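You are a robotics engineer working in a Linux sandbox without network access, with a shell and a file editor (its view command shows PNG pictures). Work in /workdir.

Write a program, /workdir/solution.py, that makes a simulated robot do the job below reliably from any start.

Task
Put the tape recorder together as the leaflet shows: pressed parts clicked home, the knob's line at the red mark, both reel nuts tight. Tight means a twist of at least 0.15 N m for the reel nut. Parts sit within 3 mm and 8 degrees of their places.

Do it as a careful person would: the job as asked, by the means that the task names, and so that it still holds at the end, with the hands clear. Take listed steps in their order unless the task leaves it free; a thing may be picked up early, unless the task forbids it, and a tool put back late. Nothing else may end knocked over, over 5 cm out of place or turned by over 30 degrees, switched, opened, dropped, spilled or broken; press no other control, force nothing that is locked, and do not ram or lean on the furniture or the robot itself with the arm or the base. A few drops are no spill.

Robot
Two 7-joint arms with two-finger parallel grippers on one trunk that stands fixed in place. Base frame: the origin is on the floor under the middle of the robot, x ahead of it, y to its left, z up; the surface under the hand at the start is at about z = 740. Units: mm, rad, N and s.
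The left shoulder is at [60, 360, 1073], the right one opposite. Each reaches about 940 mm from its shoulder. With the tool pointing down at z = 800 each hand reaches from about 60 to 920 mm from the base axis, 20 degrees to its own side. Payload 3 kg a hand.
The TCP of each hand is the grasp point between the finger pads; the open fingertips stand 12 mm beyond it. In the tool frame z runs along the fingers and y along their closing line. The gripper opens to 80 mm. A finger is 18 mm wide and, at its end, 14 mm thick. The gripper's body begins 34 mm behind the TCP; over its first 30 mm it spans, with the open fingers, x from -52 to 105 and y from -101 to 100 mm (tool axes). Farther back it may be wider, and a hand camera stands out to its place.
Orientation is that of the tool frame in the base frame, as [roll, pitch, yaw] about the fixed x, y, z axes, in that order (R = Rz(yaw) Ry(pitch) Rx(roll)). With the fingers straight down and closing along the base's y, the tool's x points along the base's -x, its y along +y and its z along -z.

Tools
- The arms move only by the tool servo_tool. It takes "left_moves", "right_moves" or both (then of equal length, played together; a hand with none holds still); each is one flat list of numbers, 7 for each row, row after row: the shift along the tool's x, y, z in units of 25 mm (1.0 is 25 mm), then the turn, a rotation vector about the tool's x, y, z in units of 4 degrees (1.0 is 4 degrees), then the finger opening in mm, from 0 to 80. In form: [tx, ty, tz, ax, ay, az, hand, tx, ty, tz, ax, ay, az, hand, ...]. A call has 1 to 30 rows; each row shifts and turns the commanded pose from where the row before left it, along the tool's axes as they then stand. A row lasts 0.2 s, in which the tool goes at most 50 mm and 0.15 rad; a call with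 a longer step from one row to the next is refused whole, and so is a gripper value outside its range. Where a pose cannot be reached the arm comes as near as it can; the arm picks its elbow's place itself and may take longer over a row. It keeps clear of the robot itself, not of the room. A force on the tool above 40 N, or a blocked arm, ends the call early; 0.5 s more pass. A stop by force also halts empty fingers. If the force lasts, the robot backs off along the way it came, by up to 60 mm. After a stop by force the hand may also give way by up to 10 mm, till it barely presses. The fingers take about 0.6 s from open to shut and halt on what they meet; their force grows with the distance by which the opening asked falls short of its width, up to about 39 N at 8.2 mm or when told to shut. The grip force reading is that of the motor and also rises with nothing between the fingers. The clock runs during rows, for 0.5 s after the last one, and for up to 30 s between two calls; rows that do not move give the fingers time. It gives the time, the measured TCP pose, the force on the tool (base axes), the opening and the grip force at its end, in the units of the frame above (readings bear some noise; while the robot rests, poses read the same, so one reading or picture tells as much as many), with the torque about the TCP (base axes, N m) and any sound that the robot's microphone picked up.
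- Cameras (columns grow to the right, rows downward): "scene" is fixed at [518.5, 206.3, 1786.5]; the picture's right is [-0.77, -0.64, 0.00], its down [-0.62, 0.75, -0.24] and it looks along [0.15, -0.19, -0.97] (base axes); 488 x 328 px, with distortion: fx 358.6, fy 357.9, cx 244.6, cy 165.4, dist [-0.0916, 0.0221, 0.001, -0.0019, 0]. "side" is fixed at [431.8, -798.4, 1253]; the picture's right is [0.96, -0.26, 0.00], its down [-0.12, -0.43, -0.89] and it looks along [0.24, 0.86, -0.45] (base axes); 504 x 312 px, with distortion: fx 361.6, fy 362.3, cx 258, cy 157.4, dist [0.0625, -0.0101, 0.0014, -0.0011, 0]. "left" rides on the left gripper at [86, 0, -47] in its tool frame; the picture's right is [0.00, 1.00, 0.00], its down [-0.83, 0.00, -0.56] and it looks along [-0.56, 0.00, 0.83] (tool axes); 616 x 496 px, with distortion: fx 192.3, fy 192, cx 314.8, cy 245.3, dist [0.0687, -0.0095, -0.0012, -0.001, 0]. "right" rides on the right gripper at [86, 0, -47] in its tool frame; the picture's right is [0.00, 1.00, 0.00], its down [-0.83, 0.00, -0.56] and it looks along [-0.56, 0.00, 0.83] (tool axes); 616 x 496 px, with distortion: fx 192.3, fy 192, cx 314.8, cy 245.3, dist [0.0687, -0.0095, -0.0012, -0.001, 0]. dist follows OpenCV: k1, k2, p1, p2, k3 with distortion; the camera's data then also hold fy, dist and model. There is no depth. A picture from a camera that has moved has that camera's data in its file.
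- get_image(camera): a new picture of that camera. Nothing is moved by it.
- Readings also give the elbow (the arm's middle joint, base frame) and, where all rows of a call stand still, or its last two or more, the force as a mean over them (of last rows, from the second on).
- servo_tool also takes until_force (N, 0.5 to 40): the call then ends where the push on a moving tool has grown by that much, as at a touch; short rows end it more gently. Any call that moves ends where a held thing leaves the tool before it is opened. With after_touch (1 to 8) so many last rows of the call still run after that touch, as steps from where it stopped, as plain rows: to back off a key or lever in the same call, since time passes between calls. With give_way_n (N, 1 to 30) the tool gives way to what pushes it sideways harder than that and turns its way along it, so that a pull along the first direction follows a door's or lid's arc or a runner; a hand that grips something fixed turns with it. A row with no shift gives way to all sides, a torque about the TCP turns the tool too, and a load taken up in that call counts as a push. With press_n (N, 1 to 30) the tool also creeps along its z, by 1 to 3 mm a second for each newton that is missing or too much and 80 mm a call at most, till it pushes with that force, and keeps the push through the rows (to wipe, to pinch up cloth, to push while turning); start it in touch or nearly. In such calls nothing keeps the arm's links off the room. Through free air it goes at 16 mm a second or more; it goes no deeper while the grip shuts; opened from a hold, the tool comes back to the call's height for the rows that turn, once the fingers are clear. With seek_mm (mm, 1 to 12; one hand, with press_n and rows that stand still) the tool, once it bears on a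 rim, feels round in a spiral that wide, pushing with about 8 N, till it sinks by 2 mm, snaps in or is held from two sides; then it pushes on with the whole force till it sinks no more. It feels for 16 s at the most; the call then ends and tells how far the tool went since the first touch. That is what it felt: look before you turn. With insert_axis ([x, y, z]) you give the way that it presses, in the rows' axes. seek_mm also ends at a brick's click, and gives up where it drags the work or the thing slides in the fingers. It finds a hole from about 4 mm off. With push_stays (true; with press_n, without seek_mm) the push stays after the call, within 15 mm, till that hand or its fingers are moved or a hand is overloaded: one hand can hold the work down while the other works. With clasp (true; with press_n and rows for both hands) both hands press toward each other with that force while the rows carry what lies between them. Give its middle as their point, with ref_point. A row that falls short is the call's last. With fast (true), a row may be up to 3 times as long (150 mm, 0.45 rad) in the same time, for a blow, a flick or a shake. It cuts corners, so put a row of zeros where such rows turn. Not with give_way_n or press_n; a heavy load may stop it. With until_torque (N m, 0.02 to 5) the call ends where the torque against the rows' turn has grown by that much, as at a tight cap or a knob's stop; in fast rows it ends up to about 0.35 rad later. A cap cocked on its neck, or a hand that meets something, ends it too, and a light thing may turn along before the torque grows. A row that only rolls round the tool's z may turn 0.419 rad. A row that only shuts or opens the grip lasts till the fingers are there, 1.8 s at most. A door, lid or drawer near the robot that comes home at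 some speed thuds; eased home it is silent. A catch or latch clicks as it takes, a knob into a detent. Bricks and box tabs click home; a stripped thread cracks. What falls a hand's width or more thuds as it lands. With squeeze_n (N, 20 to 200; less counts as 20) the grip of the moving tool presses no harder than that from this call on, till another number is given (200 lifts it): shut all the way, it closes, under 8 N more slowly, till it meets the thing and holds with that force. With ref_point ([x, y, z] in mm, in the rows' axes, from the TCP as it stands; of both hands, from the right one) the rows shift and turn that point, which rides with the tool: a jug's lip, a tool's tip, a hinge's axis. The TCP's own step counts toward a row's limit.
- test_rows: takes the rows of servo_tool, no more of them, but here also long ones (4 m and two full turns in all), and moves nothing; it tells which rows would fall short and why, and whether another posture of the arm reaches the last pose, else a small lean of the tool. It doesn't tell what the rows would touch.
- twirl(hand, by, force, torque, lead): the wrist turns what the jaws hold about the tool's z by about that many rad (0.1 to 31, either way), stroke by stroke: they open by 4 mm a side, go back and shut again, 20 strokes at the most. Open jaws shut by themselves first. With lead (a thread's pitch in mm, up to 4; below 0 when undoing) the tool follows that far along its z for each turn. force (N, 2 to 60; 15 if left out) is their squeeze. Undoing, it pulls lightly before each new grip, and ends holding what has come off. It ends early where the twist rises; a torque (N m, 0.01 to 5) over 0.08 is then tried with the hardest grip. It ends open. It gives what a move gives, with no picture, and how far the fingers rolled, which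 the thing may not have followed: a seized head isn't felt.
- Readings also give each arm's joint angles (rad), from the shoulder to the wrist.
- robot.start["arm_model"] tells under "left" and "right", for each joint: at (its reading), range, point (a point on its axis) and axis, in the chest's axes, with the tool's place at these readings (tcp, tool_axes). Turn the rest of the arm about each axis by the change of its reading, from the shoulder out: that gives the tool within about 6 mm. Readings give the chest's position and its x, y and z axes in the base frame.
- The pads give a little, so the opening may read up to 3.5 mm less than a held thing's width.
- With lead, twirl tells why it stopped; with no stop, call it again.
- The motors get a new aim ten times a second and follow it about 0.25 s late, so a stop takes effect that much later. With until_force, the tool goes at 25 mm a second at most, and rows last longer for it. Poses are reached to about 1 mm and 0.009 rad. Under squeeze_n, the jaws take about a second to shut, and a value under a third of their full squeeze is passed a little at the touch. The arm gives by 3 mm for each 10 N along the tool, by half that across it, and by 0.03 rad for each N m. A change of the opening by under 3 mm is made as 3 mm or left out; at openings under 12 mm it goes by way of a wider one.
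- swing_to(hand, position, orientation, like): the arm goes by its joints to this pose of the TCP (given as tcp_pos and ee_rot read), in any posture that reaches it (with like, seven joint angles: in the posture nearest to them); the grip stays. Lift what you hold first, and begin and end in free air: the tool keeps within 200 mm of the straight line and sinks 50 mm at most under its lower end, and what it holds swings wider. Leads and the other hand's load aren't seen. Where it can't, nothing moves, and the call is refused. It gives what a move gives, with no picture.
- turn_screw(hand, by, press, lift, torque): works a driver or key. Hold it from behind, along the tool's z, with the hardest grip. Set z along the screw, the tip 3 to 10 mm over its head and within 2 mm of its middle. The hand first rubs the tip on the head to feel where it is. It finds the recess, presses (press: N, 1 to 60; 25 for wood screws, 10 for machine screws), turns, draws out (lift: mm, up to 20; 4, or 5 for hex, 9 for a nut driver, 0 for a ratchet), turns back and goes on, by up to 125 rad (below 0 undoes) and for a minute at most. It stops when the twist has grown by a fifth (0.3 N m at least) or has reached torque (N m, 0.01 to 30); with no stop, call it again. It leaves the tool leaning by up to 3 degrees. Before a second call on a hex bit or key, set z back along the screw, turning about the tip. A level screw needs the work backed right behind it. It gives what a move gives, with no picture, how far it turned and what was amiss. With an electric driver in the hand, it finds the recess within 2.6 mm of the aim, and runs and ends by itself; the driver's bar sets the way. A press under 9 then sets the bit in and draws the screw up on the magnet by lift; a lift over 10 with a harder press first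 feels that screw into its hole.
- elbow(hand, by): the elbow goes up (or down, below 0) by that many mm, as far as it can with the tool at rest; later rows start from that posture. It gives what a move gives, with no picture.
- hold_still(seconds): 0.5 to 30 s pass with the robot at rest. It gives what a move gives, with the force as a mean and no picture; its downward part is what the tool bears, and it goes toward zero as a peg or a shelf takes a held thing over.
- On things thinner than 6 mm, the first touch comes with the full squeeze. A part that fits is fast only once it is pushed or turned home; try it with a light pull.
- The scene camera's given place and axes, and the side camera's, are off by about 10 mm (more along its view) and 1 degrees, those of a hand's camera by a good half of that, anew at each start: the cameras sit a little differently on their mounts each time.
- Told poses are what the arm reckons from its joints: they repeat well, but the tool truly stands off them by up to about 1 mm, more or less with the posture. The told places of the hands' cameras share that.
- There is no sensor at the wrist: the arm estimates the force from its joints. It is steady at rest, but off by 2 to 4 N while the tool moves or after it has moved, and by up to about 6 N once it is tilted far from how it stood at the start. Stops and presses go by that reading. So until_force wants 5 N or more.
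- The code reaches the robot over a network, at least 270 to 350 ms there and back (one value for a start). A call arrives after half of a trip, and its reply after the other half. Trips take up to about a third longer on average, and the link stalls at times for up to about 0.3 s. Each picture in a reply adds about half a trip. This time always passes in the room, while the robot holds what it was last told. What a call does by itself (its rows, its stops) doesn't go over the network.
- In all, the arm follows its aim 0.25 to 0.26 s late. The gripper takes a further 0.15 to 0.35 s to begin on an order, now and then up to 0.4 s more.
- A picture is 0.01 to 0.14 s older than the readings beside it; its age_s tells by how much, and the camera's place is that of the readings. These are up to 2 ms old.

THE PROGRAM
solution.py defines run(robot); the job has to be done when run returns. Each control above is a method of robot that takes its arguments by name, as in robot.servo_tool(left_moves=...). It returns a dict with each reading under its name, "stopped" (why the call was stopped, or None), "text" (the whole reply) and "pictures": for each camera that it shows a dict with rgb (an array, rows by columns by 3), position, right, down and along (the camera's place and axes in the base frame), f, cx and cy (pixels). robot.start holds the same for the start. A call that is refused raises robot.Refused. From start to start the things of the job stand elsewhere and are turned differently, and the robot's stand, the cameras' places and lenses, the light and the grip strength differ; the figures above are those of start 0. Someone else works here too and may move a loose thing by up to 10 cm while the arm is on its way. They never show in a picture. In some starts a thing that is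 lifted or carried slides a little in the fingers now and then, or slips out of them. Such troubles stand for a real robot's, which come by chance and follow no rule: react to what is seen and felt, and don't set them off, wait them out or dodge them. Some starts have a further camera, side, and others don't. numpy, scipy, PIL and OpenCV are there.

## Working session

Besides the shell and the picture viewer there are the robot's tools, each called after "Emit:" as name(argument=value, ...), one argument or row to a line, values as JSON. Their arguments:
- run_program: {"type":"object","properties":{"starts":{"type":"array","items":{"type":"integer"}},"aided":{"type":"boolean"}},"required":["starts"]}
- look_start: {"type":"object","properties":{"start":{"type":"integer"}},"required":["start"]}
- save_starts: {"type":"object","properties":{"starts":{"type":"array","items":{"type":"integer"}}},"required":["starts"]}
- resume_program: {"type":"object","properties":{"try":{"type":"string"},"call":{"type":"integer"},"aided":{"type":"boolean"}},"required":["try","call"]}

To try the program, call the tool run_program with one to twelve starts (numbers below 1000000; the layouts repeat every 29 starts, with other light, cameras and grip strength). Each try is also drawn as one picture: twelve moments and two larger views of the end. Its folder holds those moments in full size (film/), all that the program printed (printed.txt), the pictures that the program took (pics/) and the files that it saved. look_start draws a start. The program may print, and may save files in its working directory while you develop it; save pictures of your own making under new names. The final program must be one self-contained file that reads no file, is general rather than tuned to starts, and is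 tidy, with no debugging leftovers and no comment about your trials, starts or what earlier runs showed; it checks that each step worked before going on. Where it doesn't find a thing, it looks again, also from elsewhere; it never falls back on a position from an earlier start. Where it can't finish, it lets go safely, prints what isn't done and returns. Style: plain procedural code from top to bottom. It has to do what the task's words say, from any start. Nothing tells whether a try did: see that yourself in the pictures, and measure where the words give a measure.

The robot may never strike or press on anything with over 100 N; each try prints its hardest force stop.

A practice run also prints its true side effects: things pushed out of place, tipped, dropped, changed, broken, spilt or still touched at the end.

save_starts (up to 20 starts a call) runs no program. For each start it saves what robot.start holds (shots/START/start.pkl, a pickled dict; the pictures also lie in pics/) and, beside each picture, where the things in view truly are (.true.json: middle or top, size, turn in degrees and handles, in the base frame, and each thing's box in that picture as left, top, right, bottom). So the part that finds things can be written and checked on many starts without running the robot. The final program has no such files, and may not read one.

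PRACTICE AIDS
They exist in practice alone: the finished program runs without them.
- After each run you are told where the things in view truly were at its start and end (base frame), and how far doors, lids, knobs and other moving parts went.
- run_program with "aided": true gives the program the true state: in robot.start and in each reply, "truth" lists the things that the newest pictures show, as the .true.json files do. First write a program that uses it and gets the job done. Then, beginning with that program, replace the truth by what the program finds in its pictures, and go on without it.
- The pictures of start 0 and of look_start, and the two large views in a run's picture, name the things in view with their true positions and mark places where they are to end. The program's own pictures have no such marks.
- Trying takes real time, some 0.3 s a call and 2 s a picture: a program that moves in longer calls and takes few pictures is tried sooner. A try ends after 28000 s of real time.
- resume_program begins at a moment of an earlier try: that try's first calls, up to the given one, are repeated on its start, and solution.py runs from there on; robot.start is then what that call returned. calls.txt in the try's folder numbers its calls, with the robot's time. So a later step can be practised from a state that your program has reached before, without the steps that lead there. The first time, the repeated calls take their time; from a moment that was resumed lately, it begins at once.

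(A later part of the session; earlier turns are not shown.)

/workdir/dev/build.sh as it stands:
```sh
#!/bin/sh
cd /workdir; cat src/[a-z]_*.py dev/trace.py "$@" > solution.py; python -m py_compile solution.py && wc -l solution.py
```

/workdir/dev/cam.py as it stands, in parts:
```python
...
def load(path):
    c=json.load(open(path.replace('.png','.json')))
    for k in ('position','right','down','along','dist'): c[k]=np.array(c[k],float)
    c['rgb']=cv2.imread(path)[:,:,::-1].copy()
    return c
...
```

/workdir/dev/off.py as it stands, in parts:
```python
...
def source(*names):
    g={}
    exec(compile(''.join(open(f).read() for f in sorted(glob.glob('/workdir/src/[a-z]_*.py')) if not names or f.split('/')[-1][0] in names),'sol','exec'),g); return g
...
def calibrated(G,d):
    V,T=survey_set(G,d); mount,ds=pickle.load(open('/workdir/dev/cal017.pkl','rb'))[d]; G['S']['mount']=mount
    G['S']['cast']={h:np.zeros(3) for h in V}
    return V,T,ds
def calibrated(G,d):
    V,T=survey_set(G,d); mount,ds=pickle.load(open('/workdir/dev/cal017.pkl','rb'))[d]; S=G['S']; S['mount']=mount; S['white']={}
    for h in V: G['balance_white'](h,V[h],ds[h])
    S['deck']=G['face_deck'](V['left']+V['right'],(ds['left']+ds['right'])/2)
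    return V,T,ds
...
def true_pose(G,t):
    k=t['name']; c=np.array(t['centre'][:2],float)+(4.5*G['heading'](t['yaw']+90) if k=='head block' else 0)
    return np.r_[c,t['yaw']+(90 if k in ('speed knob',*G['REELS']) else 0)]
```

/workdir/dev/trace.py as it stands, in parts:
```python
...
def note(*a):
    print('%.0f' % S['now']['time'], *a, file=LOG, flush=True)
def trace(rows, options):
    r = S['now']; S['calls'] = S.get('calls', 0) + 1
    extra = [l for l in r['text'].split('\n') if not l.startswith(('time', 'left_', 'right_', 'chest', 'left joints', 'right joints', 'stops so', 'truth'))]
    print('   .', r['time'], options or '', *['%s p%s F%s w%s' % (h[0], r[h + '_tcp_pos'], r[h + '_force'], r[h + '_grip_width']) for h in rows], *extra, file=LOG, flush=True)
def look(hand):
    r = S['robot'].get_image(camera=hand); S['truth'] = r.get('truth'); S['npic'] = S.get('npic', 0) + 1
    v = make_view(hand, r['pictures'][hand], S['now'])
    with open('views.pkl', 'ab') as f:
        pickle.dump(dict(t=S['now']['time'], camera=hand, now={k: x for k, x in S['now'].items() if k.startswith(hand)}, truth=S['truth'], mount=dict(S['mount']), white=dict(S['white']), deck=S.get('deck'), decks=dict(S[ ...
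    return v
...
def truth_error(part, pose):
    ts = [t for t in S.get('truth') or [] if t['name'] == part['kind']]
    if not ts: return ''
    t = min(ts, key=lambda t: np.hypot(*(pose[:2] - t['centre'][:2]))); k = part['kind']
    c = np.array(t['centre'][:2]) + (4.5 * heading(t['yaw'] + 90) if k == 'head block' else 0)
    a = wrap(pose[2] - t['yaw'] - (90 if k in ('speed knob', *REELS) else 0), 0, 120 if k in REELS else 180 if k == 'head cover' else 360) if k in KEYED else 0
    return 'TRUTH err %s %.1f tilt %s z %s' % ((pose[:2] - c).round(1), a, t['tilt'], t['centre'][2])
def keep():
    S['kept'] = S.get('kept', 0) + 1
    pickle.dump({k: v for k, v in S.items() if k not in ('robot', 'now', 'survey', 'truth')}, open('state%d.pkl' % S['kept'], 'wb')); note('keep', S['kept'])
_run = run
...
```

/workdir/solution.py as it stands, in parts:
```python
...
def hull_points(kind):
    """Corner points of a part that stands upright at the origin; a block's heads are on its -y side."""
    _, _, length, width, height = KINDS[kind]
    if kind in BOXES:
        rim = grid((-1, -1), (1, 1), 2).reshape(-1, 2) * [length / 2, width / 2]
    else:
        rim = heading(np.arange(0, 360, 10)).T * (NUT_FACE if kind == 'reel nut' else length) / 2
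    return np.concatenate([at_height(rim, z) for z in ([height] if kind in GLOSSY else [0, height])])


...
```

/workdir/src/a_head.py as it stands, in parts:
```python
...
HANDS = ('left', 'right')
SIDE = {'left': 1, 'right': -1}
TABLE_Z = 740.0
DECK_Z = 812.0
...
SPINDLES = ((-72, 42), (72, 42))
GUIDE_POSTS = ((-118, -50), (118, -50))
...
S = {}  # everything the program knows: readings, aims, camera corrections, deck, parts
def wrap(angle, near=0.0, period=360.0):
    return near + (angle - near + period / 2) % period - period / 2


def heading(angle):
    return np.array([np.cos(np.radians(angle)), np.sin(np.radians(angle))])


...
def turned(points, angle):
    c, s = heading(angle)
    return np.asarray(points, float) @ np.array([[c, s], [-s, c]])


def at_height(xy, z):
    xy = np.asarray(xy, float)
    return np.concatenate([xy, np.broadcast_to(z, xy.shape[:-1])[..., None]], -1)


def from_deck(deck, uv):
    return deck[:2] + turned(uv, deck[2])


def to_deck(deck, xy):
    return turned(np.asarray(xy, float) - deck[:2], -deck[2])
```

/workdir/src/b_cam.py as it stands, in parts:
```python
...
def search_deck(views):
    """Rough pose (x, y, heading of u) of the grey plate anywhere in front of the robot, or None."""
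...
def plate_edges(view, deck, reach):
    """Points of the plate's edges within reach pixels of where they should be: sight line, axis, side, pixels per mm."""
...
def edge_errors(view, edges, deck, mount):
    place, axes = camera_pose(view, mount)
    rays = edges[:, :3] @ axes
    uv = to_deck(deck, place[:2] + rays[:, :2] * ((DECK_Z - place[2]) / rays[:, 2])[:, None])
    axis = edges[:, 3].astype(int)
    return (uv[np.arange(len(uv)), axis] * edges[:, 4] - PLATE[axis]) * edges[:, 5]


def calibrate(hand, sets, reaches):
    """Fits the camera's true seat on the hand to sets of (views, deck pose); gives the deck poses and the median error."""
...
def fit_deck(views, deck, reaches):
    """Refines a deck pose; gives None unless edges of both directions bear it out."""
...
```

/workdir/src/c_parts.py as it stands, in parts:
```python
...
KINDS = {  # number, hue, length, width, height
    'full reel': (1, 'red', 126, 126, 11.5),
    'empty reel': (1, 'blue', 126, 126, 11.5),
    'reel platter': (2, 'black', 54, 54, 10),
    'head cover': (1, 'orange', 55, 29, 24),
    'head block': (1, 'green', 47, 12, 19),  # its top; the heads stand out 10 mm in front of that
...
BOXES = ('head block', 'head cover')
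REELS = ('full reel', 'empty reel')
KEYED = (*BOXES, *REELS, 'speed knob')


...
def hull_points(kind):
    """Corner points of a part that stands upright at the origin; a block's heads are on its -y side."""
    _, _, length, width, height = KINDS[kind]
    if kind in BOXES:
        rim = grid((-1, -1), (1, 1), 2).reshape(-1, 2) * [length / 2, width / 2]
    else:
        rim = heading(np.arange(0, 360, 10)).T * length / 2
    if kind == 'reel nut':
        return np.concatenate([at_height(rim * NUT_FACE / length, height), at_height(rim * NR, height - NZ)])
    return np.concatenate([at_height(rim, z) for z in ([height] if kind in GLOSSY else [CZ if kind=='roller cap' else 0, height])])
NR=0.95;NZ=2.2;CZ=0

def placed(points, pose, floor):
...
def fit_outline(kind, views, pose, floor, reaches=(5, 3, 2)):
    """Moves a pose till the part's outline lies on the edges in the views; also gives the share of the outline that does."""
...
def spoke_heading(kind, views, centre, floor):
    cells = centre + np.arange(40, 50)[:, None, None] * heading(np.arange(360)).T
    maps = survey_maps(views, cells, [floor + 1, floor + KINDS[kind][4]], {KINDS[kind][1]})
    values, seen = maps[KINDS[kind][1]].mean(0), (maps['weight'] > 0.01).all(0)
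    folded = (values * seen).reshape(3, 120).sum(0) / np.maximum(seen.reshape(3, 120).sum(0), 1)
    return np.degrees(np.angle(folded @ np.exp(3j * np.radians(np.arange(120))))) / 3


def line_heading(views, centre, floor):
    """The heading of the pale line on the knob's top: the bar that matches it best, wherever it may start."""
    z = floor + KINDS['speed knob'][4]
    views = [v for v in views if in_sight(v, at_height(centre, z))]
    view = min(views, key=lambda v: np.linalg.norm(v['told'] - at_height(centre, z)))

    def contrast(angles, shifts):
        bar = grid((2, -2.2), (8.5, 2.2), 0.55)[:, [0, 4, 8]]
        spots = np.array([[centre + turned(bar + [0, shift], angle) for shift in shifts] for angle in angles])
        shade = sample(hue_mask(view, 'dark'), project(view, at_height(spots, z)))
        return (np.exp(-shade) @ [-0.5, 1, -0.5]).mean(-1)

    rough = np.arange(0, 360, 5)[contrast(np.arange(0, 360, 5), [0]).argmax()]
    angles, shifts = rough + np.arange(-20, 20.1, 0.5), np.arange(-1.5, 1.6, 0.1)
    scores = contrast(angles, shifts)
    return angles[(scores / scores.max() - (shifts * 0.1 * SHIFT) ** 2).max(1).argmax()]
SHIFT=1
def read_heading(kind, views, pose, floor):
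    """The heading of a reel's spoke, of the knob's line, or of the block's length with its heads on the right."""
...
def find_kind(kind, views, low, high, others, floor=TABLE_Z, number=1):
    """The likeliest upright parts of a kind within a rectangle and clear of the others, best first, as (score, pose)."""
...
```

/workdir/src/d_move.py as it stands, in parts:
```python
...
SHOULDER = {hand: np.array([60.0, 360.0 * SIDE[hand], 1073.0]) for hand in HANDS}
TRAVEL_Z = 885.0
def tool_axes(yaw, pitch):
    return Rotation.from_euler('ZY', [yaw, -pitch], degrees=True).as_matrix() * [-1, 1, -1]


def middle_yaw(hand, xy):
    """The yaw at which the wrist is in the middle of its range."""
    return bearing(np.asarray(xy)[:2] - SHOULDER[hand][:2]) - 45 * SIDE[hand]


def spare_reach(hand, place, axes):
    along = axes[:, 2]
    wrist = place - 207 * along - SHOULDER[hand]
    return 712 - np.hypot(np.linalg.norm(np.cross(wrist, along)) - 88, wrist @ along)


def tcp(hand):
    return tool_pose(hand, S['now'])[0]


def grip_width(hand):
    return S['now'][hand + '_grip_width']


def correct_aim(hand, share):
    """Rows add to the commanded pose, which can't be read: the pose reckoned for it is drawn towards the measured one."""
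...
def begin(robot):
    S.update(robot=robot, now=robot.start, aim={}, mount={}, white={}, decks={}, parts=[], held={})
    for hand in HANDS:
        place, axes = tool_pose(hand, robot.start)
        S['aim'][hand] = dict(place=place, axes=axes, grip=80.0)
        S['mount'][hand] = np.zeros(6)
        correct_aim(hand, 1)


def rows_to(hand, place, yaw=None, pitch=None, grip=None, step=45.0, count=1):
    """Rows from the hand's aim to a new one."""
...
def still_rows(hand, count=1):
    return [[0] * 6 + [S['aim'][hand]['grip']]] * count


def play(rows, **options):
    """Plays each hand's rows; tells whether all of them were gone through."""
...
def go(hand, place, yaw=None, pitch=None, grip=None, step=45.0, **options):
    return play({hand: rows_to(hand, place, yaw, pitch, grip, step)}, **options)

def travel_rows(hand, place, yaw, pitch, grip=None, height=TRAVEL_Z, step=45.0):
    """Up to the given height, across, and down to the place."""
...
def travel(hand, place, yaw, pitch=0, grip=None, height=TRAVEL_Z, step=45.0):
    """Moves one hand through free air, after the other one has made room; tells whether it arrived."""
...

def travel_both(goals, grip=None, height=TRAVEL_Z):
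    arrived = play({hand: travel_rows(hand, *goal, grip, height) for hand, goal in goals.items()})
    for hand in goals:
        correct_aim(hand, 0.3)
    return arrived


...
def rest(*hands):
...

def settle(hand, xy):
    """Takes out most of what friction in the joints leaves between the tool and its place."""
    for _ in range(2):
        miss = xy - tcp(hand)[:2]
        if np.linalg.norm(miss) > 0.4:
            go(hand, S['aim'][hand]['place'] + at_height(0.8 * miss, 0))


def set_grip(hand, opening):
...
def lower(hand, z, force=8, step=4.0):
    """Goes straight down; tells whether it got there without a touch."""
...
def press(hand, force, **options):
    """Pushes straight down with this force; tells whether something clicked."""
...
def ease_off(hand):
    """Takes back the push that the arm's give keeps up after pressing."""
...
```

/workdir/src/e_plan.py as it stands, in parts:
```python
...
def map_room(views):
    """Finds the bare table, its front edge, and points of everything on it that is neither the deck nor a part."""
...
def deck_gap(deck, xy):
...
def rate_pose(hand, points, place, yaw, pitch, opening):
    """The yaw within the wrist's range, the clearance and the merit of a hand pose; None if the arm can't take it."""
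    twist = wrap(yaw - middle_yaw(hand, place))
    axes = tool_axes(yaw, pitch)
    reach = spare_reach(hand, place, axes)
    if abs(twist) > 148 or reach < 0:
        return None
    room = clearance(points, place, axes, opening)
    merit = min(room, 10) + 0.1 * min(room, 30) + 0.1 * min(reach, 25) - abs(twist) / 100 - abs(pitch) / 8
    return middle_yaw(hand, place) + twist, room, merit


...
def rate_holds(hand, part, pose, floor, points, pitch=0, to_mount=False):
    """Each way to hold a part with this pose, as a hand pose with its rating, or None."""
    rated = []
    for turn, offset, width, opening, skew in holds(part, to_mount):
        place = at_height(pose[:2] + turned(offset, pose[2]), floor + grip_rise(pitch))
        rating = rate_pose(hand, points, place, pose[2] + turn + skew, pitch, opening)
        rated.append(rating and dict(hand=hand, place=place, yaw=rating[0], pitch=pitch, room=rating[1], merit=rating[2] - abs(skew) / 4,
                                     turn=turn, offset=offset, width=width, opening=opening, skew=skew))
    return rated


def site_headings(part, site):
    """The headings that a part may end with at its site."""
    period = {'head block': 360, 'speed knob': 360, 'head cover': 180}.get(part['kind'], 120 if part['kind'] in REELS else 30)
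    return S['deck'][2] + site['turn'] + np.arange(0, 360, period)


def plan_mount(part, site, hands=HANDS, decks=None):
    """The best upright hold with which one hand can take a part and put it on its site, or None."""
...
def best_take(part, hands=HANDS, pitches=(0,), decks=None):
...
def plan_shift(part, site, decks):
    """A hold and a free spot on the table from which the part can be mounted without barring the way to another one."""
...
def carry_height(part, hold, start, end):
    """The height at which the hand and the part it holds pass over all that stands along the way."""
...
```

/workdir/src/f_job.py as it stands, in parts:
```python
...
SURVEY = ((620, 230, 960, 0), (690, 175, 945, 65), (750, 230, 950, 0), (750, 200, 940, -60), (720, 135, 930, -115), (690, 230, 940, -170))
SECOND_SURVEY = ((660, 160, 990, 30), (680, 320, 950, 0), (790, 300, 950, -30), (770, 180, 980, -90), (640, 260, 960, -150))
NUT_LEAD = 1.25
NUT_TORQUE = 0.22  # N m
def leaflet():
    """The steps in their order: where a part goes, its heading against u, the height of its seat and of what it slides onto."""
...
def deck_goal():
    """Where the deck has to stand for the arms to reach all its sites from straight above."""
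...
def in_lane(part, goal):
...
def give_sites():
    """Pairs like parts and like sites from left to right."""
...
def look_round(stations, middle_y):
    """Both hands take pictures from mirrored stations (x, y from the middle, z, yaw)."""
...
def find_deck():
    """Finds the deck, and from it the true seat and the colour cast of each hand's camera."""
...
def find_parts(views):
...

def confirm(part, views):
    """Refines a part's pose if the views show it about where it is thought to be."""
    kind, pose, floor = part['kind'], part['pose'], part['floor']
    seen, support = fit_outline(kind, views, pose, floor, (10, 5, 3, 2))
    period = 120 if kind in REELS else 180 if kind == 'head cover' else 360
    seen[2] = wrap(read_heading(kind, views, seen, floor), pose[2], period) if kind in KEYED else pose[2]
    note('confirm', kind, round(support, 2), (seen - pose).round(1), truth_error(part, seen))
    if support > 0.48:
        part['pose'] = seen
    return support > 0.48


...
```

```bash
cd /workdir/dev; for a in "NZ=3" "NZ=3.6"; do python v5.py 019_start1 019_start3 +nut $a; done
cat > v2.py <<'EOF'
from off import *
G=source('a','b','c'); S=G['S']; out={}
for a in sys.argv[3:]: exec(a,G)
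for d in sorted(glob.glob('/workdir/runs/017_*'))[int(sys.argv[1]):int(sys.argv[2])]:
    V,T,ds=calibrated(G,d); views=V['left']+V['right']; t0=time.time(); y=S['deck'][1]; parts=[]
    for k,spec in G['KINDS'].items():
        c=G['find_kind'](k,views,(480,y-440),(1000,y+440),parts,number=spec[0]+1); tr=[t for t in T if t['name']==k]
        parts+=[dict(kind=k,pose=f[1]) for f in c[:spec[0]]]
        for i,f in enumerate(c):
            t=min(tr,key=lambda t:np.hypot(*(f[1][:2]-t['centre'][:2]))); e=f[1]-true_pose(G,t)
            e[2]=G['wrap'](e[2],0,{'head cover':180,'full reel':120,'empty reel':120}.get(k,360))*(k in G['KEYED'])
            out.setdefault(k,[]).append((d.split('start')[1],i<spec[0],np.hypot(*e[:2])<6,f[0],*e))
        if len(c)<spec[0]: print('missing',d,k)
pickle.dump(out,open(f'cand{sys.argv[1]}.pkl','wb'))
EOF
cat > v2s.py <<'EOF'
from off import *
a=pickle.load(open('cand0.pkl','rb'));b=pickle.load(open('cand6.pkl','rb'))
for k in a:
    r=a[k]+b[k]; t=np.array([x[3:] for x in r if x[2]],float); f=np.array([x[3:] for x in r if not x[2]] or [[0]*4],float)
    print('%-13s'%k,len(t),'wrong',[x[0] for x in r if x[1] and not x[2]],'true min',np.sort(t[:,0])[:3],'med %.2f'%np.median(t[:,0]),'false max',np.sort(f[:,0])[-3:],'err',np.abs(t[:,1:]).max(0), 'rms',np.sqrt((t[:,1:]**2).mean(0)))
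EOF
export OMP_NUM_THREADS=1; time (python v2.py 0 6 NZ=3 & python v2.py 6 12 NZ=3; wait); python v2s.py
```

```text
('reel nut', 'deck') 1 support [0.94] negmax 0.50 err mean [-0.53  0.61] max [0.53 0.61]  worst ('t3', 1078)
('reel nut', 'table') 4 support [0.82 0.91 0.93 1.  ] negmax 0.26 err mean [-0.77  0.58] max [1.19 0.91]  worst ('t3', 891)
('reel nut', 'deck') 1 support [0.92] negmax 0.39 err mean [-0.26  0.54] max [0.26 0.54]  worst ('t3', 1078)
('reel nut', 'table') 4 support [0.83 0.93 0.94 0.98] negmax 0.27 err mean [-0.46  0.61] max [0.78 0.94]  worst ('t3', 891)
full reel     12 wrong [] true min [0.78 0.8  0.81] med 0.84 false max [0.] err [1.82 1.48 0.82] rms [0.83 0.83 0.49]
empty reel    12 wrong [] true min [0.66 0.69 0.71] med 0.74 false max [0.] err [1.69 2.09 0.41] rms [0.81 1.   0.26]
reel platter  24 wrong [] true min [0.86 0.86 0.9 ] med 0.94 false max [0.28 0.29 0.29] err [1.42 1.35 0.  ] rms [0.52 0.6  0.  ]
head cover    12 wrong [] true min [0.72 0.73 0.83] med 0.86 false max [0.39 0.44 0.51] err [0.72 0.91 0.43] rms [0.41 0.61 0.29]
head block    12 wrong [] true min [0.65 0.72 0.73] med 0.78 false max [0.58 0.63 0.64] err [0.83 2.08 0.69] rms [0.49 0.81 0.39]
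pinch roller  12 wrong [] true min [0.4  0.4  0.43] med 0.66 false max [0.18 0.21 0.22] err [1.54 0.85 0.  ] rms [0.63 0.47 0.  ]
speed knob    12 wrong [] true min [0.58 0.62 0.67] med 0.80 false max [0.37 0.4  0.43] err [0.87 2.19 7.5 ] rms [0.51 0.86 2.92]
reel nut      24 wrong [] true min [0.57 0.72 0.75] med 0.81 false max [0.26 0.3  0.3 ] err [2.33 2.   0.  ] rms [0.71 0.82 0.  ]
guide roller  24 wrong [] true min [0.4  0.44 0.49] med 0.65 false max [0.24 0.24 0.35] err [0.91 1.79 0.  ] rms [0.45 0.69 0.  ]
roller cap    36 wrong [] true min [0.63 0.65 0.66] med 0.78 false max [0.4  0.42 0.42] err [4.31 2.19 0.  ] rms [0.93 0.84 0.  ]
real	2m30.468s
user	4m45.791s
sys	0m0.981s
```

```bash
cd /workdir; python - <<'EOF'
s=open('src/c_parts.py').read()
s=s.replace("at_height(rim * NR, height - NZ)","at_height(rim * 0.95, height - 3.4)").replace("[CZ if kind=='roller cap' else 0, height]","[0, height]").replace("NR=0.95;NZ=2.2;CZ=0\n","\n")
s=s.replace("(shifts * 0.1 * SHIFT) ** 2","(shifts / 10) ** 2").replace("SHIFT=1\n","\n")
s=s.replace("KEYED = (*BOXES, *REELS, 'speed knob')","KEYED = (*BOXES, *REELS, 'speed knob')\nPERIOD = {'head block': 360, 'speed knob': 360, 'head cover': 180, 'full reel': 120, 'empty reel': 120}")
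s=s.replace("KEYED = (*BOXES, *REELS, 'speed knob')\n","")
s=s.replace("'empty reel': 120}","'empty reel': 120}  # the others look alike all round")
open('src/c_parts.py','w').write(s)
s=open('src/e_plan.py').read()
s=s.replace("""    period = {'head block': 360, 'speed knob': 360, 'head cover': 180}.get(part['kind'], 120 if part['kind'] in REELS else 30)
    return S['deck'][2] + site['turn'] + np.arange(0, 360, period)""","""    return S['deck'][2] + site['turn'] + np.arange(0, 360, PERIOD.get(part['kind'], 30))""")
open('src/e_plan.py','w').write(s)
for f in ('dev/trace.py','dev/v5.py','dev/v2.py'):
    s=open(f).read().replace("KEYED","PERIOD"); open(f,'w').write(s)

s=open('src/f_job.py').read()
a=s.index('def confirm(part, views):')
s=s[:a]+'''def confirm(part, view):
    """Refines a part's pose if a close view shows it about where it is thought to be."""
    kind, pose, floor = part['kind'], part['pose'], part['floor']
    seen, support = fit_outline(kind, [view], pose, floor, (6, 3, 2))
    turn = wrap(read_heading(kind, [view], seen, floor) - pose[2], 0, PERIOD[kind]) if support > 0.55 and kind in PERIOD else 0
    note('confirm', kind, round(support, 2), (seen - pose)[:2].round(1), round(turn, 1), truth_error(part, np.r_[seen[:2], pose[2] + turn]))
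    if support < 0.55 or kind in REELS and abs(turn) > 9:
        return False
    part['pose'] = np.r_[seen[:2], pose[2] + (0 if kind in REELS else turn)]  # a reel's spokes are read better from above
    return True


def look_over(hand, xy, yaw, z=900):
    """A picture with the camera about over a place, as far as the arm reaches."""
    yaw = middle_yaw(hand, xy) + np.clip(wrap(yaw - middle_yaw(hand, xy)), -140, 140)
    place = at_height(xy + 50 * heading(yaw), z)
    while spare_reach(hand, place, tool_axes(yaw, 0)) < 3:
        place[:2] += 0.01 * (SHOULDER[hand][:2] - place[:2])
    travel(hand, place, yaw, 0, 80)
    return look(hand)


def nearer_hand(xy):
    return min(HANDS, key=lambda hand: np.linalg.norm(xy - SHOULDER[hand][:2]))


def find_near(part, views, span, floor):
    """The best (score, pose) for an upright part within a span of its last place."""
    xy = part['pose'][:2]
    others = [p for p in S['parts'] if p is not part and p['floor'] == floor]
    low, high = np.maximum(xy - span, (S['edge'] - 10, -650)), np.minimum(xy + span, (1020, 650))
    return (find_kind(part['kind'], views, low, high, others, floor) + [(0, None)])[0]


def find_again(part):
    """Looks for a part that is no longer where it was: round that place first, then all over the table."""
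    xy, kind = part['pose'][:2], part['kind']
    hand = nearer_hand(xy)
    views = [look_over(hand, xy, middle_yaw(hand, xy) + turn, 920) for turn in (60, -60)]
    for span in (150, 600):
        if span > 150:
            views += sum(look_round(SECOND_SURVEY, S['deck'][1]).values(), [])
        score, pose = find_near(part, views, span, TABLE_Z)
        note('again', kind, round(score, 2), pose, '' if pose is None else truth_error(part, pose))
        if score > 0.45:
            part.update(pose=pose, floor=TABLE_Z, unmoved=np.linalg.norm(pose[:2] - xy) < 3)
            return
    raise RuntimeError(f'the {kind} is lost')


def is_held(hold):
    return abs(grip_width(hold['hand']) - hold['width']) < 3.2


def back_out(hold, by=30):
    hand = hold['hand']
    ease_off(hand)
    set_grip(hand, hold['opening'])
    S['held'] = None
    go(hand, S['aim'][hand]['place'] + [0, 0, by], step=12)
    correct_aim(hand, 0.3)


def grasp(part, hold):
    """Comes down on a part from just above it and shuts the fingers; tells whether they hold it."""
    hand = hold['hand']
    place = at_height(part['pose'][:2] + turned(hold['offset'], part['pose'][2]), hold['place'][2])
    go(hand, place + [0, 0, 26], wrap(part['pose'][2] + hold['turn'] + hold['skew'], S['aim'][hand]['yaw']))
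    if lower(hand, place[2] + 1.5, 10):
        settle(hand, place[:2])
        lower(hand, place[2] + S['aim'][hand]['place'][2] - tcp(hand)[2], 10)
    if tcp(hand)[2] < place[2] + 2.5:
        set_grip(hand, 0)
        if is_held(hold):
            hold.update(rise=tcp(hand)[2] - part['floor'], start=part['pose'][:2], start_yaw=S['aim'][hand]['yaw'], floor=part['floor'])
            S['held'] = part, hold
            note('took', part['kind'], 'miss', (tcp(hand) - place).round(1), 'w', grip_width(hand))
            return True
    note('pick failed', part['kind'], tcp(hand), grip_width(hand))
    back_out(hold)
    return False


def pick_up(part, hold):
    """Takes a part as planned, after a last look; tells whether it is in the hand."""
    hand, planned = hold['hand'], part['pose'].copy()
    travel(hand, hold['place'] + [0, 0, 28], hold['yaw'], hold['pitch'], hold['opening'])
    unmoved = part.pop('unmoved', False)  # found at the same place from above: a poor close view needn't stop the pick
    if not confirm(part, look(hand)) and not unmoved:
        find_again(part)
        return False
    turn = part['pose'][2] - planned[2]
    if part['kind'] == 'speed knob':
        hold['turn'], hold['end_yaw'], turn = hold['turn'] - turn, hold['end_yaw'] - turn, 0
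    if np.linalg.norm(part['pose'][:2] - planned[:2]) > 5 or abs(turn) > 6 or abs(hold['end_yaw'] - middle_yaw(hand, hold['end'])) > 160:
        return False
    return grasp(part, hold)


def still_held(part, hold):
    """Whether the part is still in the hand; one that has slipped out is looked for."""
    hand = hold['hand']
    if is_held(hold):
        return True
    note('LOST', part['kind'], tcp(hand), grip_width(hand), S['now']['stopped'])
    S['held'] = None
    correct_aim(hand, 1)
    part['pose'] = np.r_[tcp(hand)[:2] - turned(hold['offset'], S['aim'][hand]['yaw'] - hold['turn']), 0]
    find_again(part)
    return False


def carry(part, hold, xy, yaw, bottom):
    """Brings the held part over a place; tells whether it is still in the hand there."""
    hand = hold['hand']
    place = at_height(xy + turned(hold['offset'], yaw - hold['turn']), bottom + hold['rise'])
    height = max(carry_height(part, hold, tcp(hand), place), place[2])
    if not travel(hand, place, yaw, hold['pitch'], height=height, step=36) and S['now']['stopped'] and is_held(hold):
        raise RuntimeError(f"the arm was stopped with the {part['kind']} in the hand")
    return still_held(part, hold)


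def bottom_of(hold):
    return tcp(hold['hand'])[2] - hold['rise']


def put_down(part, hold, xy, yaw, floor=TABLE_Z):
    hand = hold['hand']
    if not carry(part, hold, xy, yaw, floor + 10):
        return
    lower(hand, floor + hold['rise'] - 0.3, 6, 2)
    if bottom_of(hold) > floor + 2:
        press(hand, 6)
    part.update(pose=np.r_[xy, yaw - hold['turn']], floor=floor)
    note('put', part['kind'], round(bottom_of(hold) - floor, 1))
    back_out(hold)
    if not confirm(part, look(hand)):
        find_again(part)


def shift(part, decks):
    """Moves a part to a free spot from which it can be mounted."""
    hold = plan_shift(part, part['site'], decks)
    if hold is None:
        raise RuntimeError(f"there is no room to take or to put down the {part['kind']}")
    note('shift', part['kind'], hold['hand'], part['pose'].round(), hold['end'], 'yaw', round(hold['yaw']), hold['pitch'], round(hold['room']))
    if pick_up(part, hold):
        put_down(part, hold, hold['end'], hold['end_yaw'])


def clear_lane(goal):
    for _ in range(40):
        lane = [part for part in S['parts'] if part['floor'] == TABLE_Z and in_lane(part, goal)]
        if lane:
            shift(max(lane, key=lambda part: KINDS[part['kind']][2]), [S['deck'], goal])
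            continue
        views = sum(look_round([(640, 170, 930, 0)], S['deck'][1]).values(), [])
        near = [p for p in S['parts'] if p['floor'] == TABLE_Z and p['pose'][0] < goal[0] + 20 and deck_gap(goal, p['pose'][:2]) < 130]
        for part in near:
            score = find_near(part, views, 6, TABLE_Z)[0]
            note('lane check', part['kind'], round(score, 2))
            if score < 0.3:
                find_again(part)
        if not any(in_lane(part, goal) for part in near):
            return
    raise RuntimeError('the table in front of the deck could not be cleared')


def deck_stands(view, deck):
    """Whether the plate's edges that the view should show are where they should be."""
    edges = plate_edges(view, deck, 8)
    off = np.abs(edge_errors(view, edges, deck, None) / edges[:, 5]) > 2
    note('deck check', [(int((edges[:, 3] == axis).sum()), int(off[edges[:, 3] == axis].sum())) for axis in (0, 1)])
    return len(edges) > 15 and all(np.sum(off[edges[:, 3] == axis] - 0.7) < 5 for axis in (0, 1))


def follow_deck(views, guess):
    """Measures the deck where it is thought to be, or else looks for it anew; the parts on it go along."""
    deck = fit_deck(views, guess, (24, 12, 5, 2))
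    if deck is None or not all(deck_stands(view, deck) for view in views):
        views = sum(look_round(SURVEY[:3], guess[1]).values(), [])
        rough = search_deck(views)
        deck = None if rough is None else fit_deck(views, np.r_[rough[:2], wrap(rough[2], guess[2], 180)], (12, 5, 2))
    if deck is None:
        raise RuntimeError('the deck is lost')
    for part in S['parts']:
        if part['floor'] > TABLE_Z:
            part['pose'] = np.r_[from_deck(deck, to_deck(S['deck'], part['pose'][:2])), part['pose'][2] + deck[2] - S['deck'][2]]
    S['deck'] = deck


def pull_deck(end):
    """Both hands take the deck by its two nearer posts, ease its weight and draw it to a nearby pose."""
    deck, goals = S['deck'], {}
    posts = np.array(GUIDE_POSTS if heading(deck[2] + 90)[0] > 0 else SPINDLES[::-1], float)
    for hand, xy in zip(HANDS, from_deck(deck, posts)):
        yaw, place = -60 * SIDE[hand], at_height(xy, DECK_Z + 17)
        pitch = next((p for p in (0, 10, 18, 26, 34) if spare_reach(hand, place, tool_axes(yaw, p)) > 0), None)
        if pitch is None:
            raise RuntimeError('the deck is out of reach')
        goals[hand] = (place + [0, 0, 34], yaw, pitch)
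    travel_both(goals, 26)
    down = all(deck_stands(look(hand), deck) for hand in HANDS)
    down = down and play({hand: rows_to(hand, goals[hand][0] - [0, 0, 34], step=5) for hand in HANDS}, until_force=10)
    if down:
        play({hand: rows_to(hand, S['aim'][hand]['place'], grip=0) + still_rows(hand, 7) for hand in HANDS})
    if down and all(3 < grip_width(hand) < 10 for hand in HANDS):
        count = int(np.linalg.norm(end[:2] - deck[:2]) / 4) + 2
        play({hand: rows_to(hand, S['aim'][hand]['place'] + [0, 0, 4], count=2)
              + rows_to(hand, S['aim'][hand]['place'] + at_height(from_deck(end, uv) - from_deck(deck, uv), 0), count=count)
              + rows_to(hand, S['aim'][hand]['place'] - [0, 0, 4], count=2) for hand, uv in zip(HANDS, posts)})
        moved = np.mean([tcp(hand)[:2] - goals[hand][0][:2] for hand in HANDS], 0)
        deck = deck + (end - deck) * np.linalg.norm(moved) / np.linalg.norm(end[:2] - deck[:2])
    play({hand: rows_to(hand, S['aim'][hand]['place'], grip=26) + still_rows(hand, 5) for hand in HANDS})
    play({hand: rows_to(hand, at_height(S['aim'][hand]['place'][:2], 930), step=20) + still_rows(hand) for hand in HANDS})
    for hand in HANDS:
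        correct_aim(hand, 0.3)
    follow_deck([look(hand) for hand in HANDS], deck)
    note('pulled', deck.round(1), S['deck'])


def bring_deck_near():
    for _ in range(8):
        goal = deck_goal()
        way = S['deck'][0] - goal[0]
        if way < 8:
            return
        clear_lane(goal)
        pull_deck(S['deck'] + (goal - S['deck']) / np.ceil(way / 105))
    raise RuntimeError('the deck could not be drawn near enough')


def measure_deck():
    """Each hand measures the deck from where it will work, since the two arms reckon places a little differently."""
    for hand in HANDS:
        xy = S['deck'][:2] + [-30, 30 * SIDE[hand]]
        views = [look_over(hand, xy, middle_yaw(hand, xy) + turn, 915) for turn in (135, 45, -45, -135)]
        follow_deck(views, S['deck'])
        poses, error = calibrate(hand, [(views, S['deck']), S['survey'][hand]], (6, 3, 2))
        note('deck', hand, poses[0].round(2), round(error, 2), S['mount'][hand].round(2))
        if error > 0.5:
            raise RuntimeError('the deck could not be measured')
        S['decks'][hand] = poses[0]
    S['deck'] = (S['decks']['left'] + S['decks']['right']) / 2


def aim_at_site(site, hold):
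    """Brings the held part right over its site."""
    hand, deck = hold['hand'], S['decks'][hold['hand']]
    angle = hold['end_heading'] + deck[2] - S['deck'][2]
    place = at_height(from_deck(deck, site['uv']) + turned(hold['offset'], angle), site['entry'] + 4 + hold['rise'])
    go(hand, at_height(place[:2], S['aim'][hand]['place'][2]), wrap(angle + hold['turn'], S['aim'][hand]['yaw']))
    go(hand, place, step=4, until_force=12)
    settle(hand, place[:2])
    note('aimed', site['kind'], (tcp(hand) - place).round(1))


def slide_on(site, hold):
    """Lowers the part onto its site, feels for the hole if it bears on a rim, and presses it home if it clicks."""
    hand, seat = hold['hand'], site['seat']
    low = seat + (4.5 if site['click'] else 7)
    lower(hand, seat - 2 + hold['rise'], 6, 1.5)
    note('touch', site['kind'], round(bottom_of(hold) - seat, 1), S['now'][hand + '_force'])
    clicked = 'snap' in S['now']['text']
    if bottom_of(hold) > seat + 2:
        clicked |= press(hand, 8)
    if bottom_of(hold) > low and not clicked and is_held(hold):
        clicked = press(hand, 9, seek_mm=5)
    for force in (14, 20, 26, 32) if site['click'] else ():
        if not clicked and is_held(hold) and (bottom_of(hold) < low or force < 25):
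            clicked = press(hand, force)
    note('pressed', site['kind'], round(bottom_of(hold) - seat, 1), clicked)
    return is_held(hold) and (clicked if site['click'] else bottom_of(hold) < low)


def screw_on(site, hold):
    """Sets the nut on its spindle and turns it down till it is tight; tells whether it is."""
    hand = hold['hand']
    lower(hand, site['seat'] + hold['rise'], 6, 1.5)
    note('touch', site['kind'], round(bottom_of(hold) - site['seat'], 1), S['now'][hand + '_force'])
    if bottom_of(hold) > site['entry'] - 1.5:
        press(hand, 6)
    if bottom_of(hold) > site['entry'] - 1.5:
        press(hand, 9, seek_mm=5)
        ease_off(hand)
    if bottom_of(hold) > site['entry'] - 1.5 or not is_held(hold):
        return False
    S['held'], rolled = None, 0
    while rolled < 70:
        S['now'] = S['robot'].twirl(hand=hand, by=18, force=15, torque=NUT_TORQUE, lead=NUT_LEAD)
        trace({hand: []}, {})
        correct_aim(hand, 1)
        S['aim'][hand]['grip'] = grip_width(hand)
        rolled += max(S['now']['fingers rolled'], 3)
        note('twirl', round(bottom_of(hold) - site['seat'], 1), rolled)
        if 'rose to the torque' in S['now']['text']:
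            nut_test(hand)
            return rolled > 25
    return False


def true_up(site, hold):
    """Turns the knob or a reel on its shaft till it points as the leaflet shows; tells whether it does."""
    part, hand = site['part'], hold['hand']
    for _ in range(4):
        if part['kind'] in REELS:
            view = look_over(hand, part['pose'][:2], S['aim'][hand]['yaw'], 940)
            part['pose'][2] = wrap(spoke_heading(part['kind'], [view], part['pose'][:2], part['floor']), hold['end_heading'], 120)
        error = wrap(part['pose'][2] - hold['end_heading'])
        note('true up', part['kind'], round(error, 1), truth_error(part, part['pose']))
        if abs(error) < 3.5:
            return True
        hold.update(best_take(part, [hand]) or {})
        travel(hand, hold['place'] + [0, 0, 28], hold['yaw'], 0, hold['opening'])
        if grasp(part, hold):
            yaws, z = S['aim'][hand]['yaw'] - np.linspace(0, error, 2 + int(abs(error) / 3))[1:], S['aim'][hand]['place'][2]
            play({hand: sum((rows_to(hand, at_height(hold['end'] + turned(hold['offset'], yaw - hold['turn']), z), yaw) for yaw in yaws), [])})
            part['pose'][2] -= error
            back_out(hold, 36)
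        if part['kind'] not in REELS:
            confirm(part, look(hand))
    return False


def mount(site):
    """One try at a step of the leaflet; tells whether the part is now on its site."""
    part, kind = site['part'], site['kind']
    site['over'] = [p for p in S['parts'] if p['floor'] > TABLE_Z and p['kind'] == 'head block' and kind == 'head cover']
    hold = plan_mount(part, site)
    if hold is None:
        shift(part, [S['deck']])
        return False
    hand = hold['hand']
    note('mount', kind, hand, part['pose'].round(), 'yaw', round(hold['yaw']), round(hold['end_yaw']), round(hold['room']))
    if not (pick_up(part, hold) and carry(part, hold, hold['end'], hold['end_yaw'], site['entry'] + 14)):
        return False
    done = deck_stands(look(hand), S['decks'][hand])
    in_hand(part, hold)
    if done:
        aim_at_site(site, hold)
        done = is_held(hold) and (screw_on if kind == 'reel nut' else slide_on)(site, hold)
    if not done:
        if S['held'] is None:
            raise RuntimeError(f'the {kind} did not get tight')
        if still_held(part, hold):
            go(hand, at_height(S['aim'][hand]['place'][:2], site['entry'] + 14 + hold['rise']), step=4)
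            put_down(part, hold, hold['start'], hold['start_yaw'], hold['floor'])
            measure_deck()
        return False
    part.update(pose=np.r_[hold['end'], hold['end_heading']], floor=site['seat'])
    back_out(hold, 36)
    confirm(part if kind == 'speed knob' else dict(part), look(hand))
    if kind in ('speed knob', *REELS) and not true_up(site, hold):
        raise RuntimeError(f'the {kind} could not be turned to its mark')
    return True


def assemble():
    for site in S['sites']:
        if not site.get('done'):
            keep()
            site['done'] = any(mount(site) for _ in range(10))
        if not site['done']:
            raise RuntimeError(f"the {site['kind']} could not be mounted")


def run(robot):
    begin(robot)
    S['sites'] = leaflet()
    map_room(find_parts(find_deck()))
    give_sites()
    keep()
    bring_deck_near()
    measure_deck()
    assemble()
    rest(*HANDS)
'''
open('src/f_job.py','w').write(s)
s=open('src/d_move.py').read()
s=s.replace("held={})","held=None)")
open('src/d_move.py','w').write(s)
s=open('dev/trace.py').read()
s=s.replace("def keep():",'''def in_hand(part, hold):
    h = hold['hand']; a = S['aim'][h]['yaw'] - hold['turn']
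    note('in hand', part['kind'], truth_error(part, np.r_[tcp(h)[:2] - turned(hold['offset'], a), a]), 'expected z', round(bottom_of(hold) + (9 if part['kind'] == 'head block' else KINDS[part['kind']][4] / 2), 1))
def nut_test(hand):
    pass
def keep():''')
s=s.replace("if k not in ('robot', 'now', 'survey', 'truth')","if k not in ('robot', 'now', 'truth', 'survey')")
open('dev/trace.py','w').write(s)
EOF
grep -n 'def fit_deck' -A14 src/b_cam.py | head -3; python - <<'EOF'
import pickle
s=pickle.load(open('/workdir/shots/3/start.pkl','rb')); print(list(s.keys()))
EOF
grep -rn "rolled" /workdir/dev/*.py /workdir/runs/01[45]*/log.txt /workdir/runs/01[45]*/printed.txt 2>/dev/null | head -5; tail -5 runs/019_start3/calls.txt; grep -n twirl runs/019_start3/calls.txt
```

```text
156:def fit_deck(views, deck, reaches):
157-    """Refines a deck pose; gives None unless edges of both directions bear it out."""
158-    for reach in reaches:
['stopped', 'text', 'time', 'left_tcp_pos', 'left_ee_rot', 'left_force', 'left_ft_torque', 'left_grip_width', 'left_grip_force', 'left_joint angles', 'left_elbow', 'right_tcp_pos', 'right_ee_rot', 'right_force', 'right_ft_torque', 'right_grip_width', 'right_grip_force', 'right_joint angles', 'right_elbow', 'chest position', 'chest axes', 'pictures', 'arm_model']
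524 1184.8 s get_image
525 1188.2 s servo_tool
526 1188.5 s get_image
527 1193.1 s servo_tool
528 1193.4 s get_image
474:474 975.7 s twirl
475:475 1039.4 s twirl
476:476 1075.7 s twirl
```

```bash
cd /workdir; sed -i "s/rolled += max(S\['now'\]\['fingers rolled'\], 3)/rolled += max(float(S['now']['text'].split('fingers rolled:')[1].split()[0]), 3)/" src/f_job.py
cat > dev/x_nut.py <<'EOF'
def nut_test(hand):
    S['nuts'] = S.get('nuts', 0) + 1
    note('keys', [k for k in S['now'] if not k.startswith(('left', 'right'))])
    if S['nuts'] < 2: return
    set_grip(hand, 0); play({hand: still_rows(hand, 3)}); y0 = S['now'][hand + '_ee_rot'][2]; t0 = S['now'][hand + '_ft_torque'][2]; tot = 0
    for d in [0] + [0.25] * 12 + [1] * 12 + [3] * 20:
        tot += d
        S['now'] = S['robot'].servo_tool(**{hand + '_moves': [0, 0, 0, 0, 0, d / 4, 0] + [0] * 7 * 3})
        t = S['now'][hand + '_ft_torque']
        note('nut', tot, round(wrap(np.degrees(y0 - S['now'][hand + '_ee_rot'][2])), 2), t, [l for l in S['now']['text'].split('\n') if 'heard' in l])
        if abs(t[2] - t0) > 1.2: break
    correct_aim(hand, 1)
EOF
dev/build.sh dev/x_nut.py
```

```text
1383 solution.py
```

Emit:
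run_program(
  starts=[5],
  aided=true,
)

```text
start 5: the program ran to its end; ended at 268 s after 116 calls; force stops 0; side effects: none; picture: runs/020_start5/film.png
truly, at the start (base frame, mm): tape recorder middle [864.0, 65.0, 792.0], turned -89.0 degrees; reel platter middle [899.0, 307.0, 745.0], turned 148.0 degrees; full reel middle [830.0, -227.0, 746.0], turned -122.0 degrees; guide roller middle [755.0, 248.0, 747.0], turned -53.0 degrees; reel platter middle [601.0, 49.0, 745.0], turned 105.0 degrees; empty reel middle [749.0, 368.0, 746.0], turned 177.0 degrees; guide roller middle [646.0, 380.0, 747.0], turned 155.0 degrees; pinch roller middle [605.0, -110.0, 747.0], turned 83.0 degrees; reel nut middle [640.0, 319.0, 748.0], turned 113.0 degrees; reel nut middle [602.0, -185.0, 748.0], turned -71.0 degrees; roller cap middle [696.0, -266.0, 746.0], turned -168.0 degrees; roller cap middle [651.0, -168.0, 746.0], turned -136.0 degrees; roller cap middle [684.0, 5.0, 746.0], turned -18.0 degrees; head block middle [633.0, 157.0, 749.0], turned 81.0 degrees; head cover middle [702.0, 154.0, 752.0], turned -130.0 degrees; speed knob middle [712.0, -136.0, 748.0], turned 31.0 degrees
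truly, at the end (base frame, mm): tape recorder middle [864.0, 65.0, 792.0], turned -89.0 degrees; reel platter middle [899.0, 307.0, 745.0], turned 148.0 degrees; full reel middle [830.0, -227.0, 746.0], turned -122.0 degrees; guide roller middle [771.0, 270.0, 747.0], turned -94.0 degrees; reel platter middle [595.0, 270.0, 745.0], turned 85.0 degrees; empty reel middle [749.0, 368.0, 746.0], turned 177.0 degrees; guide roller middle [646.0, 380.0, 747.0], turned 155.0 degrees; pinch roller middle [605.0, -140.0, 747.0], turned -147.0 degrees; reel nut middle [640.0, 319.0, 748.0], turned 113.0 degrees; reel nut middle [602.0, -185.0, 748.0], turned -71.0 degrees; roller cap middle [696.0, -266.0, 746.0], turned -168.0 degrees; roller cap middle [651.0, -168.0, 746.0], turned -136.0 degrees; roller cap middle [596.0, -217.0, 746.0], turned -118.0 degrees; head block middle [599.0, 351.0, 749.0], turned -170.0 degrees; head cover middle [690.0, 270.0, 752.0], turned 89.0 degrees; speed knob middle [711.0, -161.0, 748.0], turned 104.0 degrees
= sum(look_round([(640, 170, 930, 0)], S['deck'][1]).values(), [])
                ~~~~~~~~~~^^^^^^^^^^^^^^^^^^^^^^^^^^^^^^^^^^^^
  File "solution.py", line 912, in look_round
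    raise RuntimeError('the arms were stopped while looking round')
RuntimeError: the arms were stopped while looking round
```

```bash
cd /workdir; grep -v '^   \.' runs/020_start5/log.txt | grep -v 'found\|took\|aimed\|keep' | cut -c1-130
```

```text
22 shift head cover left [702. 154.  50.] [685.   269.52] yaw 20 15 6
60 confirm head cover 0.12 [-1.6 -0.6] 0 TRUTH err [11.9 69. ] -0.8 tilt 0 z 752.0
69 again head cover 0.93 [687.54  83.16  50.65] TRUTH err [-0.5 -0.8] -0.4 tilt 0 z 752.0
69 shift head cover left [688.  83.  51.] [690.   269.52] yaw 21 0 8
77 confirm head cover 0.99 [-0.5  0.2] 0.1 TRUTH err [-0.9 -0.6] -0.3 tilt 0 z 752.0
94 put head cover -0.5
97 confirm head cover 1.0 [ 0.1 -0. ] -0.9 TRUTH err [ 0.1 -0.5] 0.1 tilt 0 z 752.0
97 shift reel platter left [600.  50.   0.] [595.   269.52] yaw -70 0 36
102 confirm reel platter 1.0 [-0.1 -1.4] 0 TRUTH err [-0.8 -0.4] 0.0 tilt 0 z 745.0
117 put reel platter 0.1
120 confirm reel platter 1.0 [-0.6 -0.6] 0 TRUTH err [-0.6 -1.1] 0.0 tilt 0 z 745.0
120 shift head block left [628. 158.  81.] [600.   344.52] yaw -9 0 22
126 confirm head block 0.95 [-1.7 -0.4] -0.2 TRUTH err [-2.1 -0.6] -0.6 tilt 0 z 749.0
144 put head block 0.0
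146 confirm head block 0.93 [-0.2  0.1] 0.4 TRUTH err [ 0.  -1.9] 0.4 tilt 0 z 749.0
146 shift pinch roller left [ 605. -109.    0.] [ 605.   -140.48] yaw -90 0 32
156 confirm pinch roller 1.0 [-0.2 -0.8] 0 TRUTH err [-0.5 -0.1] 0.0 tilt 0 z 747.0
172 put pinch roller -0.5
175 confirm pinch roller 1.0 [-1.4  0.2] 0 TRUTH err [-1.4 -0.3] 0.0 tilt 0 z 747.0
175 shift speed knob right [ 712. -136.  122.] [ 710.   -160.48] yaw 1 0 23
185 confirm speed knob 1.0 [0.2 0.5] -1.0 TRUTH err [0.1 0.9] -0.5 tilt 0 z 748.0
198 put speed knob -0.1
201 confirm speed knob 0.93 [-0.2 -0. ] 4.5 TRUTH err [-1.2  0.5] 0.5 tilt 0 z 748.0
201 shift guide roller left [755. 247.   0.] [770.   269.52] yaw -30 15 2
210 confirm guide roller 0.83 [-0.4  0.3] 0 TRUTH err [-0.7 -1.1] 0.0 tilt 0 z 747.0
226 put guide roller -0.1
229 confirm guide roller 0.89 [ 0.3 -0.6] 0 TRUTH err [-0.7 -1.1] 0.0 tilt 0 z 747.0
229 shift roller cap left [683.   5.  -0.] [ 595.   -215.48] yaw 0 0 19
247 confirm roller cap 1.0 [-1.3 -1.4] 0 TRUTH err [-2.4 -1. ] 0.0 tilt 0 z 746.0
261 put roller cap -0.3
264 confirm roller cap 0.8 [0.7 0.6] 0 TRUTH err [-0.3  2.1] 0.0 tilt 0 z 746.0
Traceback (most recent call last):
  File "solution.py", line 1369, in run
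    _run(robot)
    ~~~~^^^^^^^
  File "solution.py", line 1328, in run
    bring_deck_near()
    ~~~~~~~~~~~~~~~^^
  File "solution.py", line 1183, in bring_deck_near
    clear_lane(goal)
    ~~~~~~~~~~^^^^^^
  File "solution.py", line 1112, in clear_lane
    views = sum(look_round([(640, 170, 930, 0)], S['deck'][1]).values(), [])
                ~~~~~~~~~~^^^^^^^^^^^^^^^^^^^^^^^^^^^^^^^^^^^^
  File "solution.py", line 912, in look_round
    raise RuntimeError('the arms were stopped while looking round')
RuntimeError: the arms were stopped while looking round
```

```bash
cd /workdir; grep '^   \.' runs/020_start5/log.txt | tail -2; ls -l --time-style=full-iso runs/020_start5/log.txt runs/020_start5/film.png runs/020_start5/solution.py; uptime
```

```text
   . 264.1  l p[595.4, -215.0, 783.8] F[1.8, 0.8, -1.0] w24.5
   . 267.6  l p[595.5, -215.9, 860.6] F[1.1, -1.0, -0.5] w24.5 r p[519.4, -316.7, 971.0] F[-1.5, -1.6, -0.3] w80.0 right hand out of reach, approached as far as the arm can: row 3 (row 3: the arm would meet the other arm; short by 31.0 mm and 0.0 rad)
-rw-r--r-- 1 agent agent 1573968 1970-01-01 00:00:00.000000000 +0000 runs/020_start5/film.png
-rw-r--r-- 1 agent agent   10121 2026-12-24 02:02:56.040368406 +0000 runs/020_start5/log.txt
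-rw-r--r-- 1 agent agent   68220 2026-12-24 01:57:33.548356619 +0000 runs/020_start5/solution.py
 02:03:26 up  5:16,  0 users,  load average: 0.09, 0.33, 0.38
```

```bash
cd /workdir; python - <<'EOF'
s=open('src/d_move.py').read()
old=s[s.index("def travel_both("):s.index("def settle(")]
new='''def travel_both(goals, grip=None):
    """Moves both hands at once, after one that reaches over to the other's side has come back."""
    middle = np.mean([goal[0][1] for goal in goals.values()])
    for hand in HANDS:
        if SIDE[hand] * (S['aim'][hand]['place'][1] - middle) < 50:
            rest(hand)
    arrived = play({hand: travel_rows(hand, *goal, grip) for hand, goal in goals.items()})
    for hand in HANDS:
        correct_aim(hand, 0.3)
    return arrived


def rest_place(hand):
    return np.array([470.0, 400.0 * SIDE[hand], 990.0])


def rest(hand):
    play({hand: travel_rows(hand, rest_place(hand), 0, 0, height=TRAVEL_Z + 15)})
    correct_aim(hand, 0.3)


'''
s=s.replace(old,new); open('src/d_move.py','w').write(s)
s=open('src/f_job.py').read()
s=s.replace("    rest(*HANDS)\n","    for hand in HANDS:\n        rest(hand)\n")
s=s.replace("""    travel(hand, hold['place'] + [0, 0, 28], hold['yaw'], hold['pitch'], hold['opening'])
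    unmoved""","""    if not travel(hand, hold['place'] + [0, 0, 28], hold['yaw'], hold['pitch'], hold['opening']):
        part.setdefault('failed', []).append((hand, hold['yaw']))
        return False
    unmoved""")
s=s.replace("""    note('pick failed', part['kind'], tcp(hand), grip_width(hand))
""","""    note('pick failed', part['kind'], tcp(hand), grip_width(hand))
    part.setdefault('failed', []).append((hand, hold['yaw']))
""")
open('src/f_job.py','w').write(s)
s=open('src/e_plan.py').read()
s=s.replace("- abs(twist) / 100 - abs(pitch) / 8\n","- abs(twist) / 100 - abs(pitch) / 8\n    merit -= max(-40 - SIDE[hand] * place[1], 0) / 40\n")
s=s.replace("""        rated.append(rating and dict(hand=hand, place=place, yaw=rating[0], pitch=pitch, room=rating[1], merit=rating[2] - abs(skew) / 4,
                                     turn=turn, offset=offset, width=width, opening=opening, skew=skew))""",
"""        failures = sum(h == hand and abs(wrap(yaw - pose[2] - turn)) < 35 for h, yaw in part.get('failed', ()))
        rated.append(rating and dict(hand=hand, place=place, yaw=rating[0], pitch=pitch, room=rating[1], turn=turn, offset=offset,
                                     merit=rating[2] - abs(skew) / 4 - 4 * failures, width=width, opening=opening, skew=skew))""")
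open('src/e_plan.py','w').write(s)
s=open('dev/trace.py').read()
s=s.replace("import pickle\n","import pickle, time\nT0 = time.time()\n").replace("S['kept'] = S.get('kept', 0) + 1","S['kept'] = S.get('kept', 0) + 1; note('real', round(time.time() - T0), 'cpu', round(time.process_time()), 'calls', S.get('calls'), 'pics', S.get('npic'))")
open('dev/trace.py','w').write(s)
EOF
dev/build.sh dev/x_nut.py
```

```text
1396 solution.py
```

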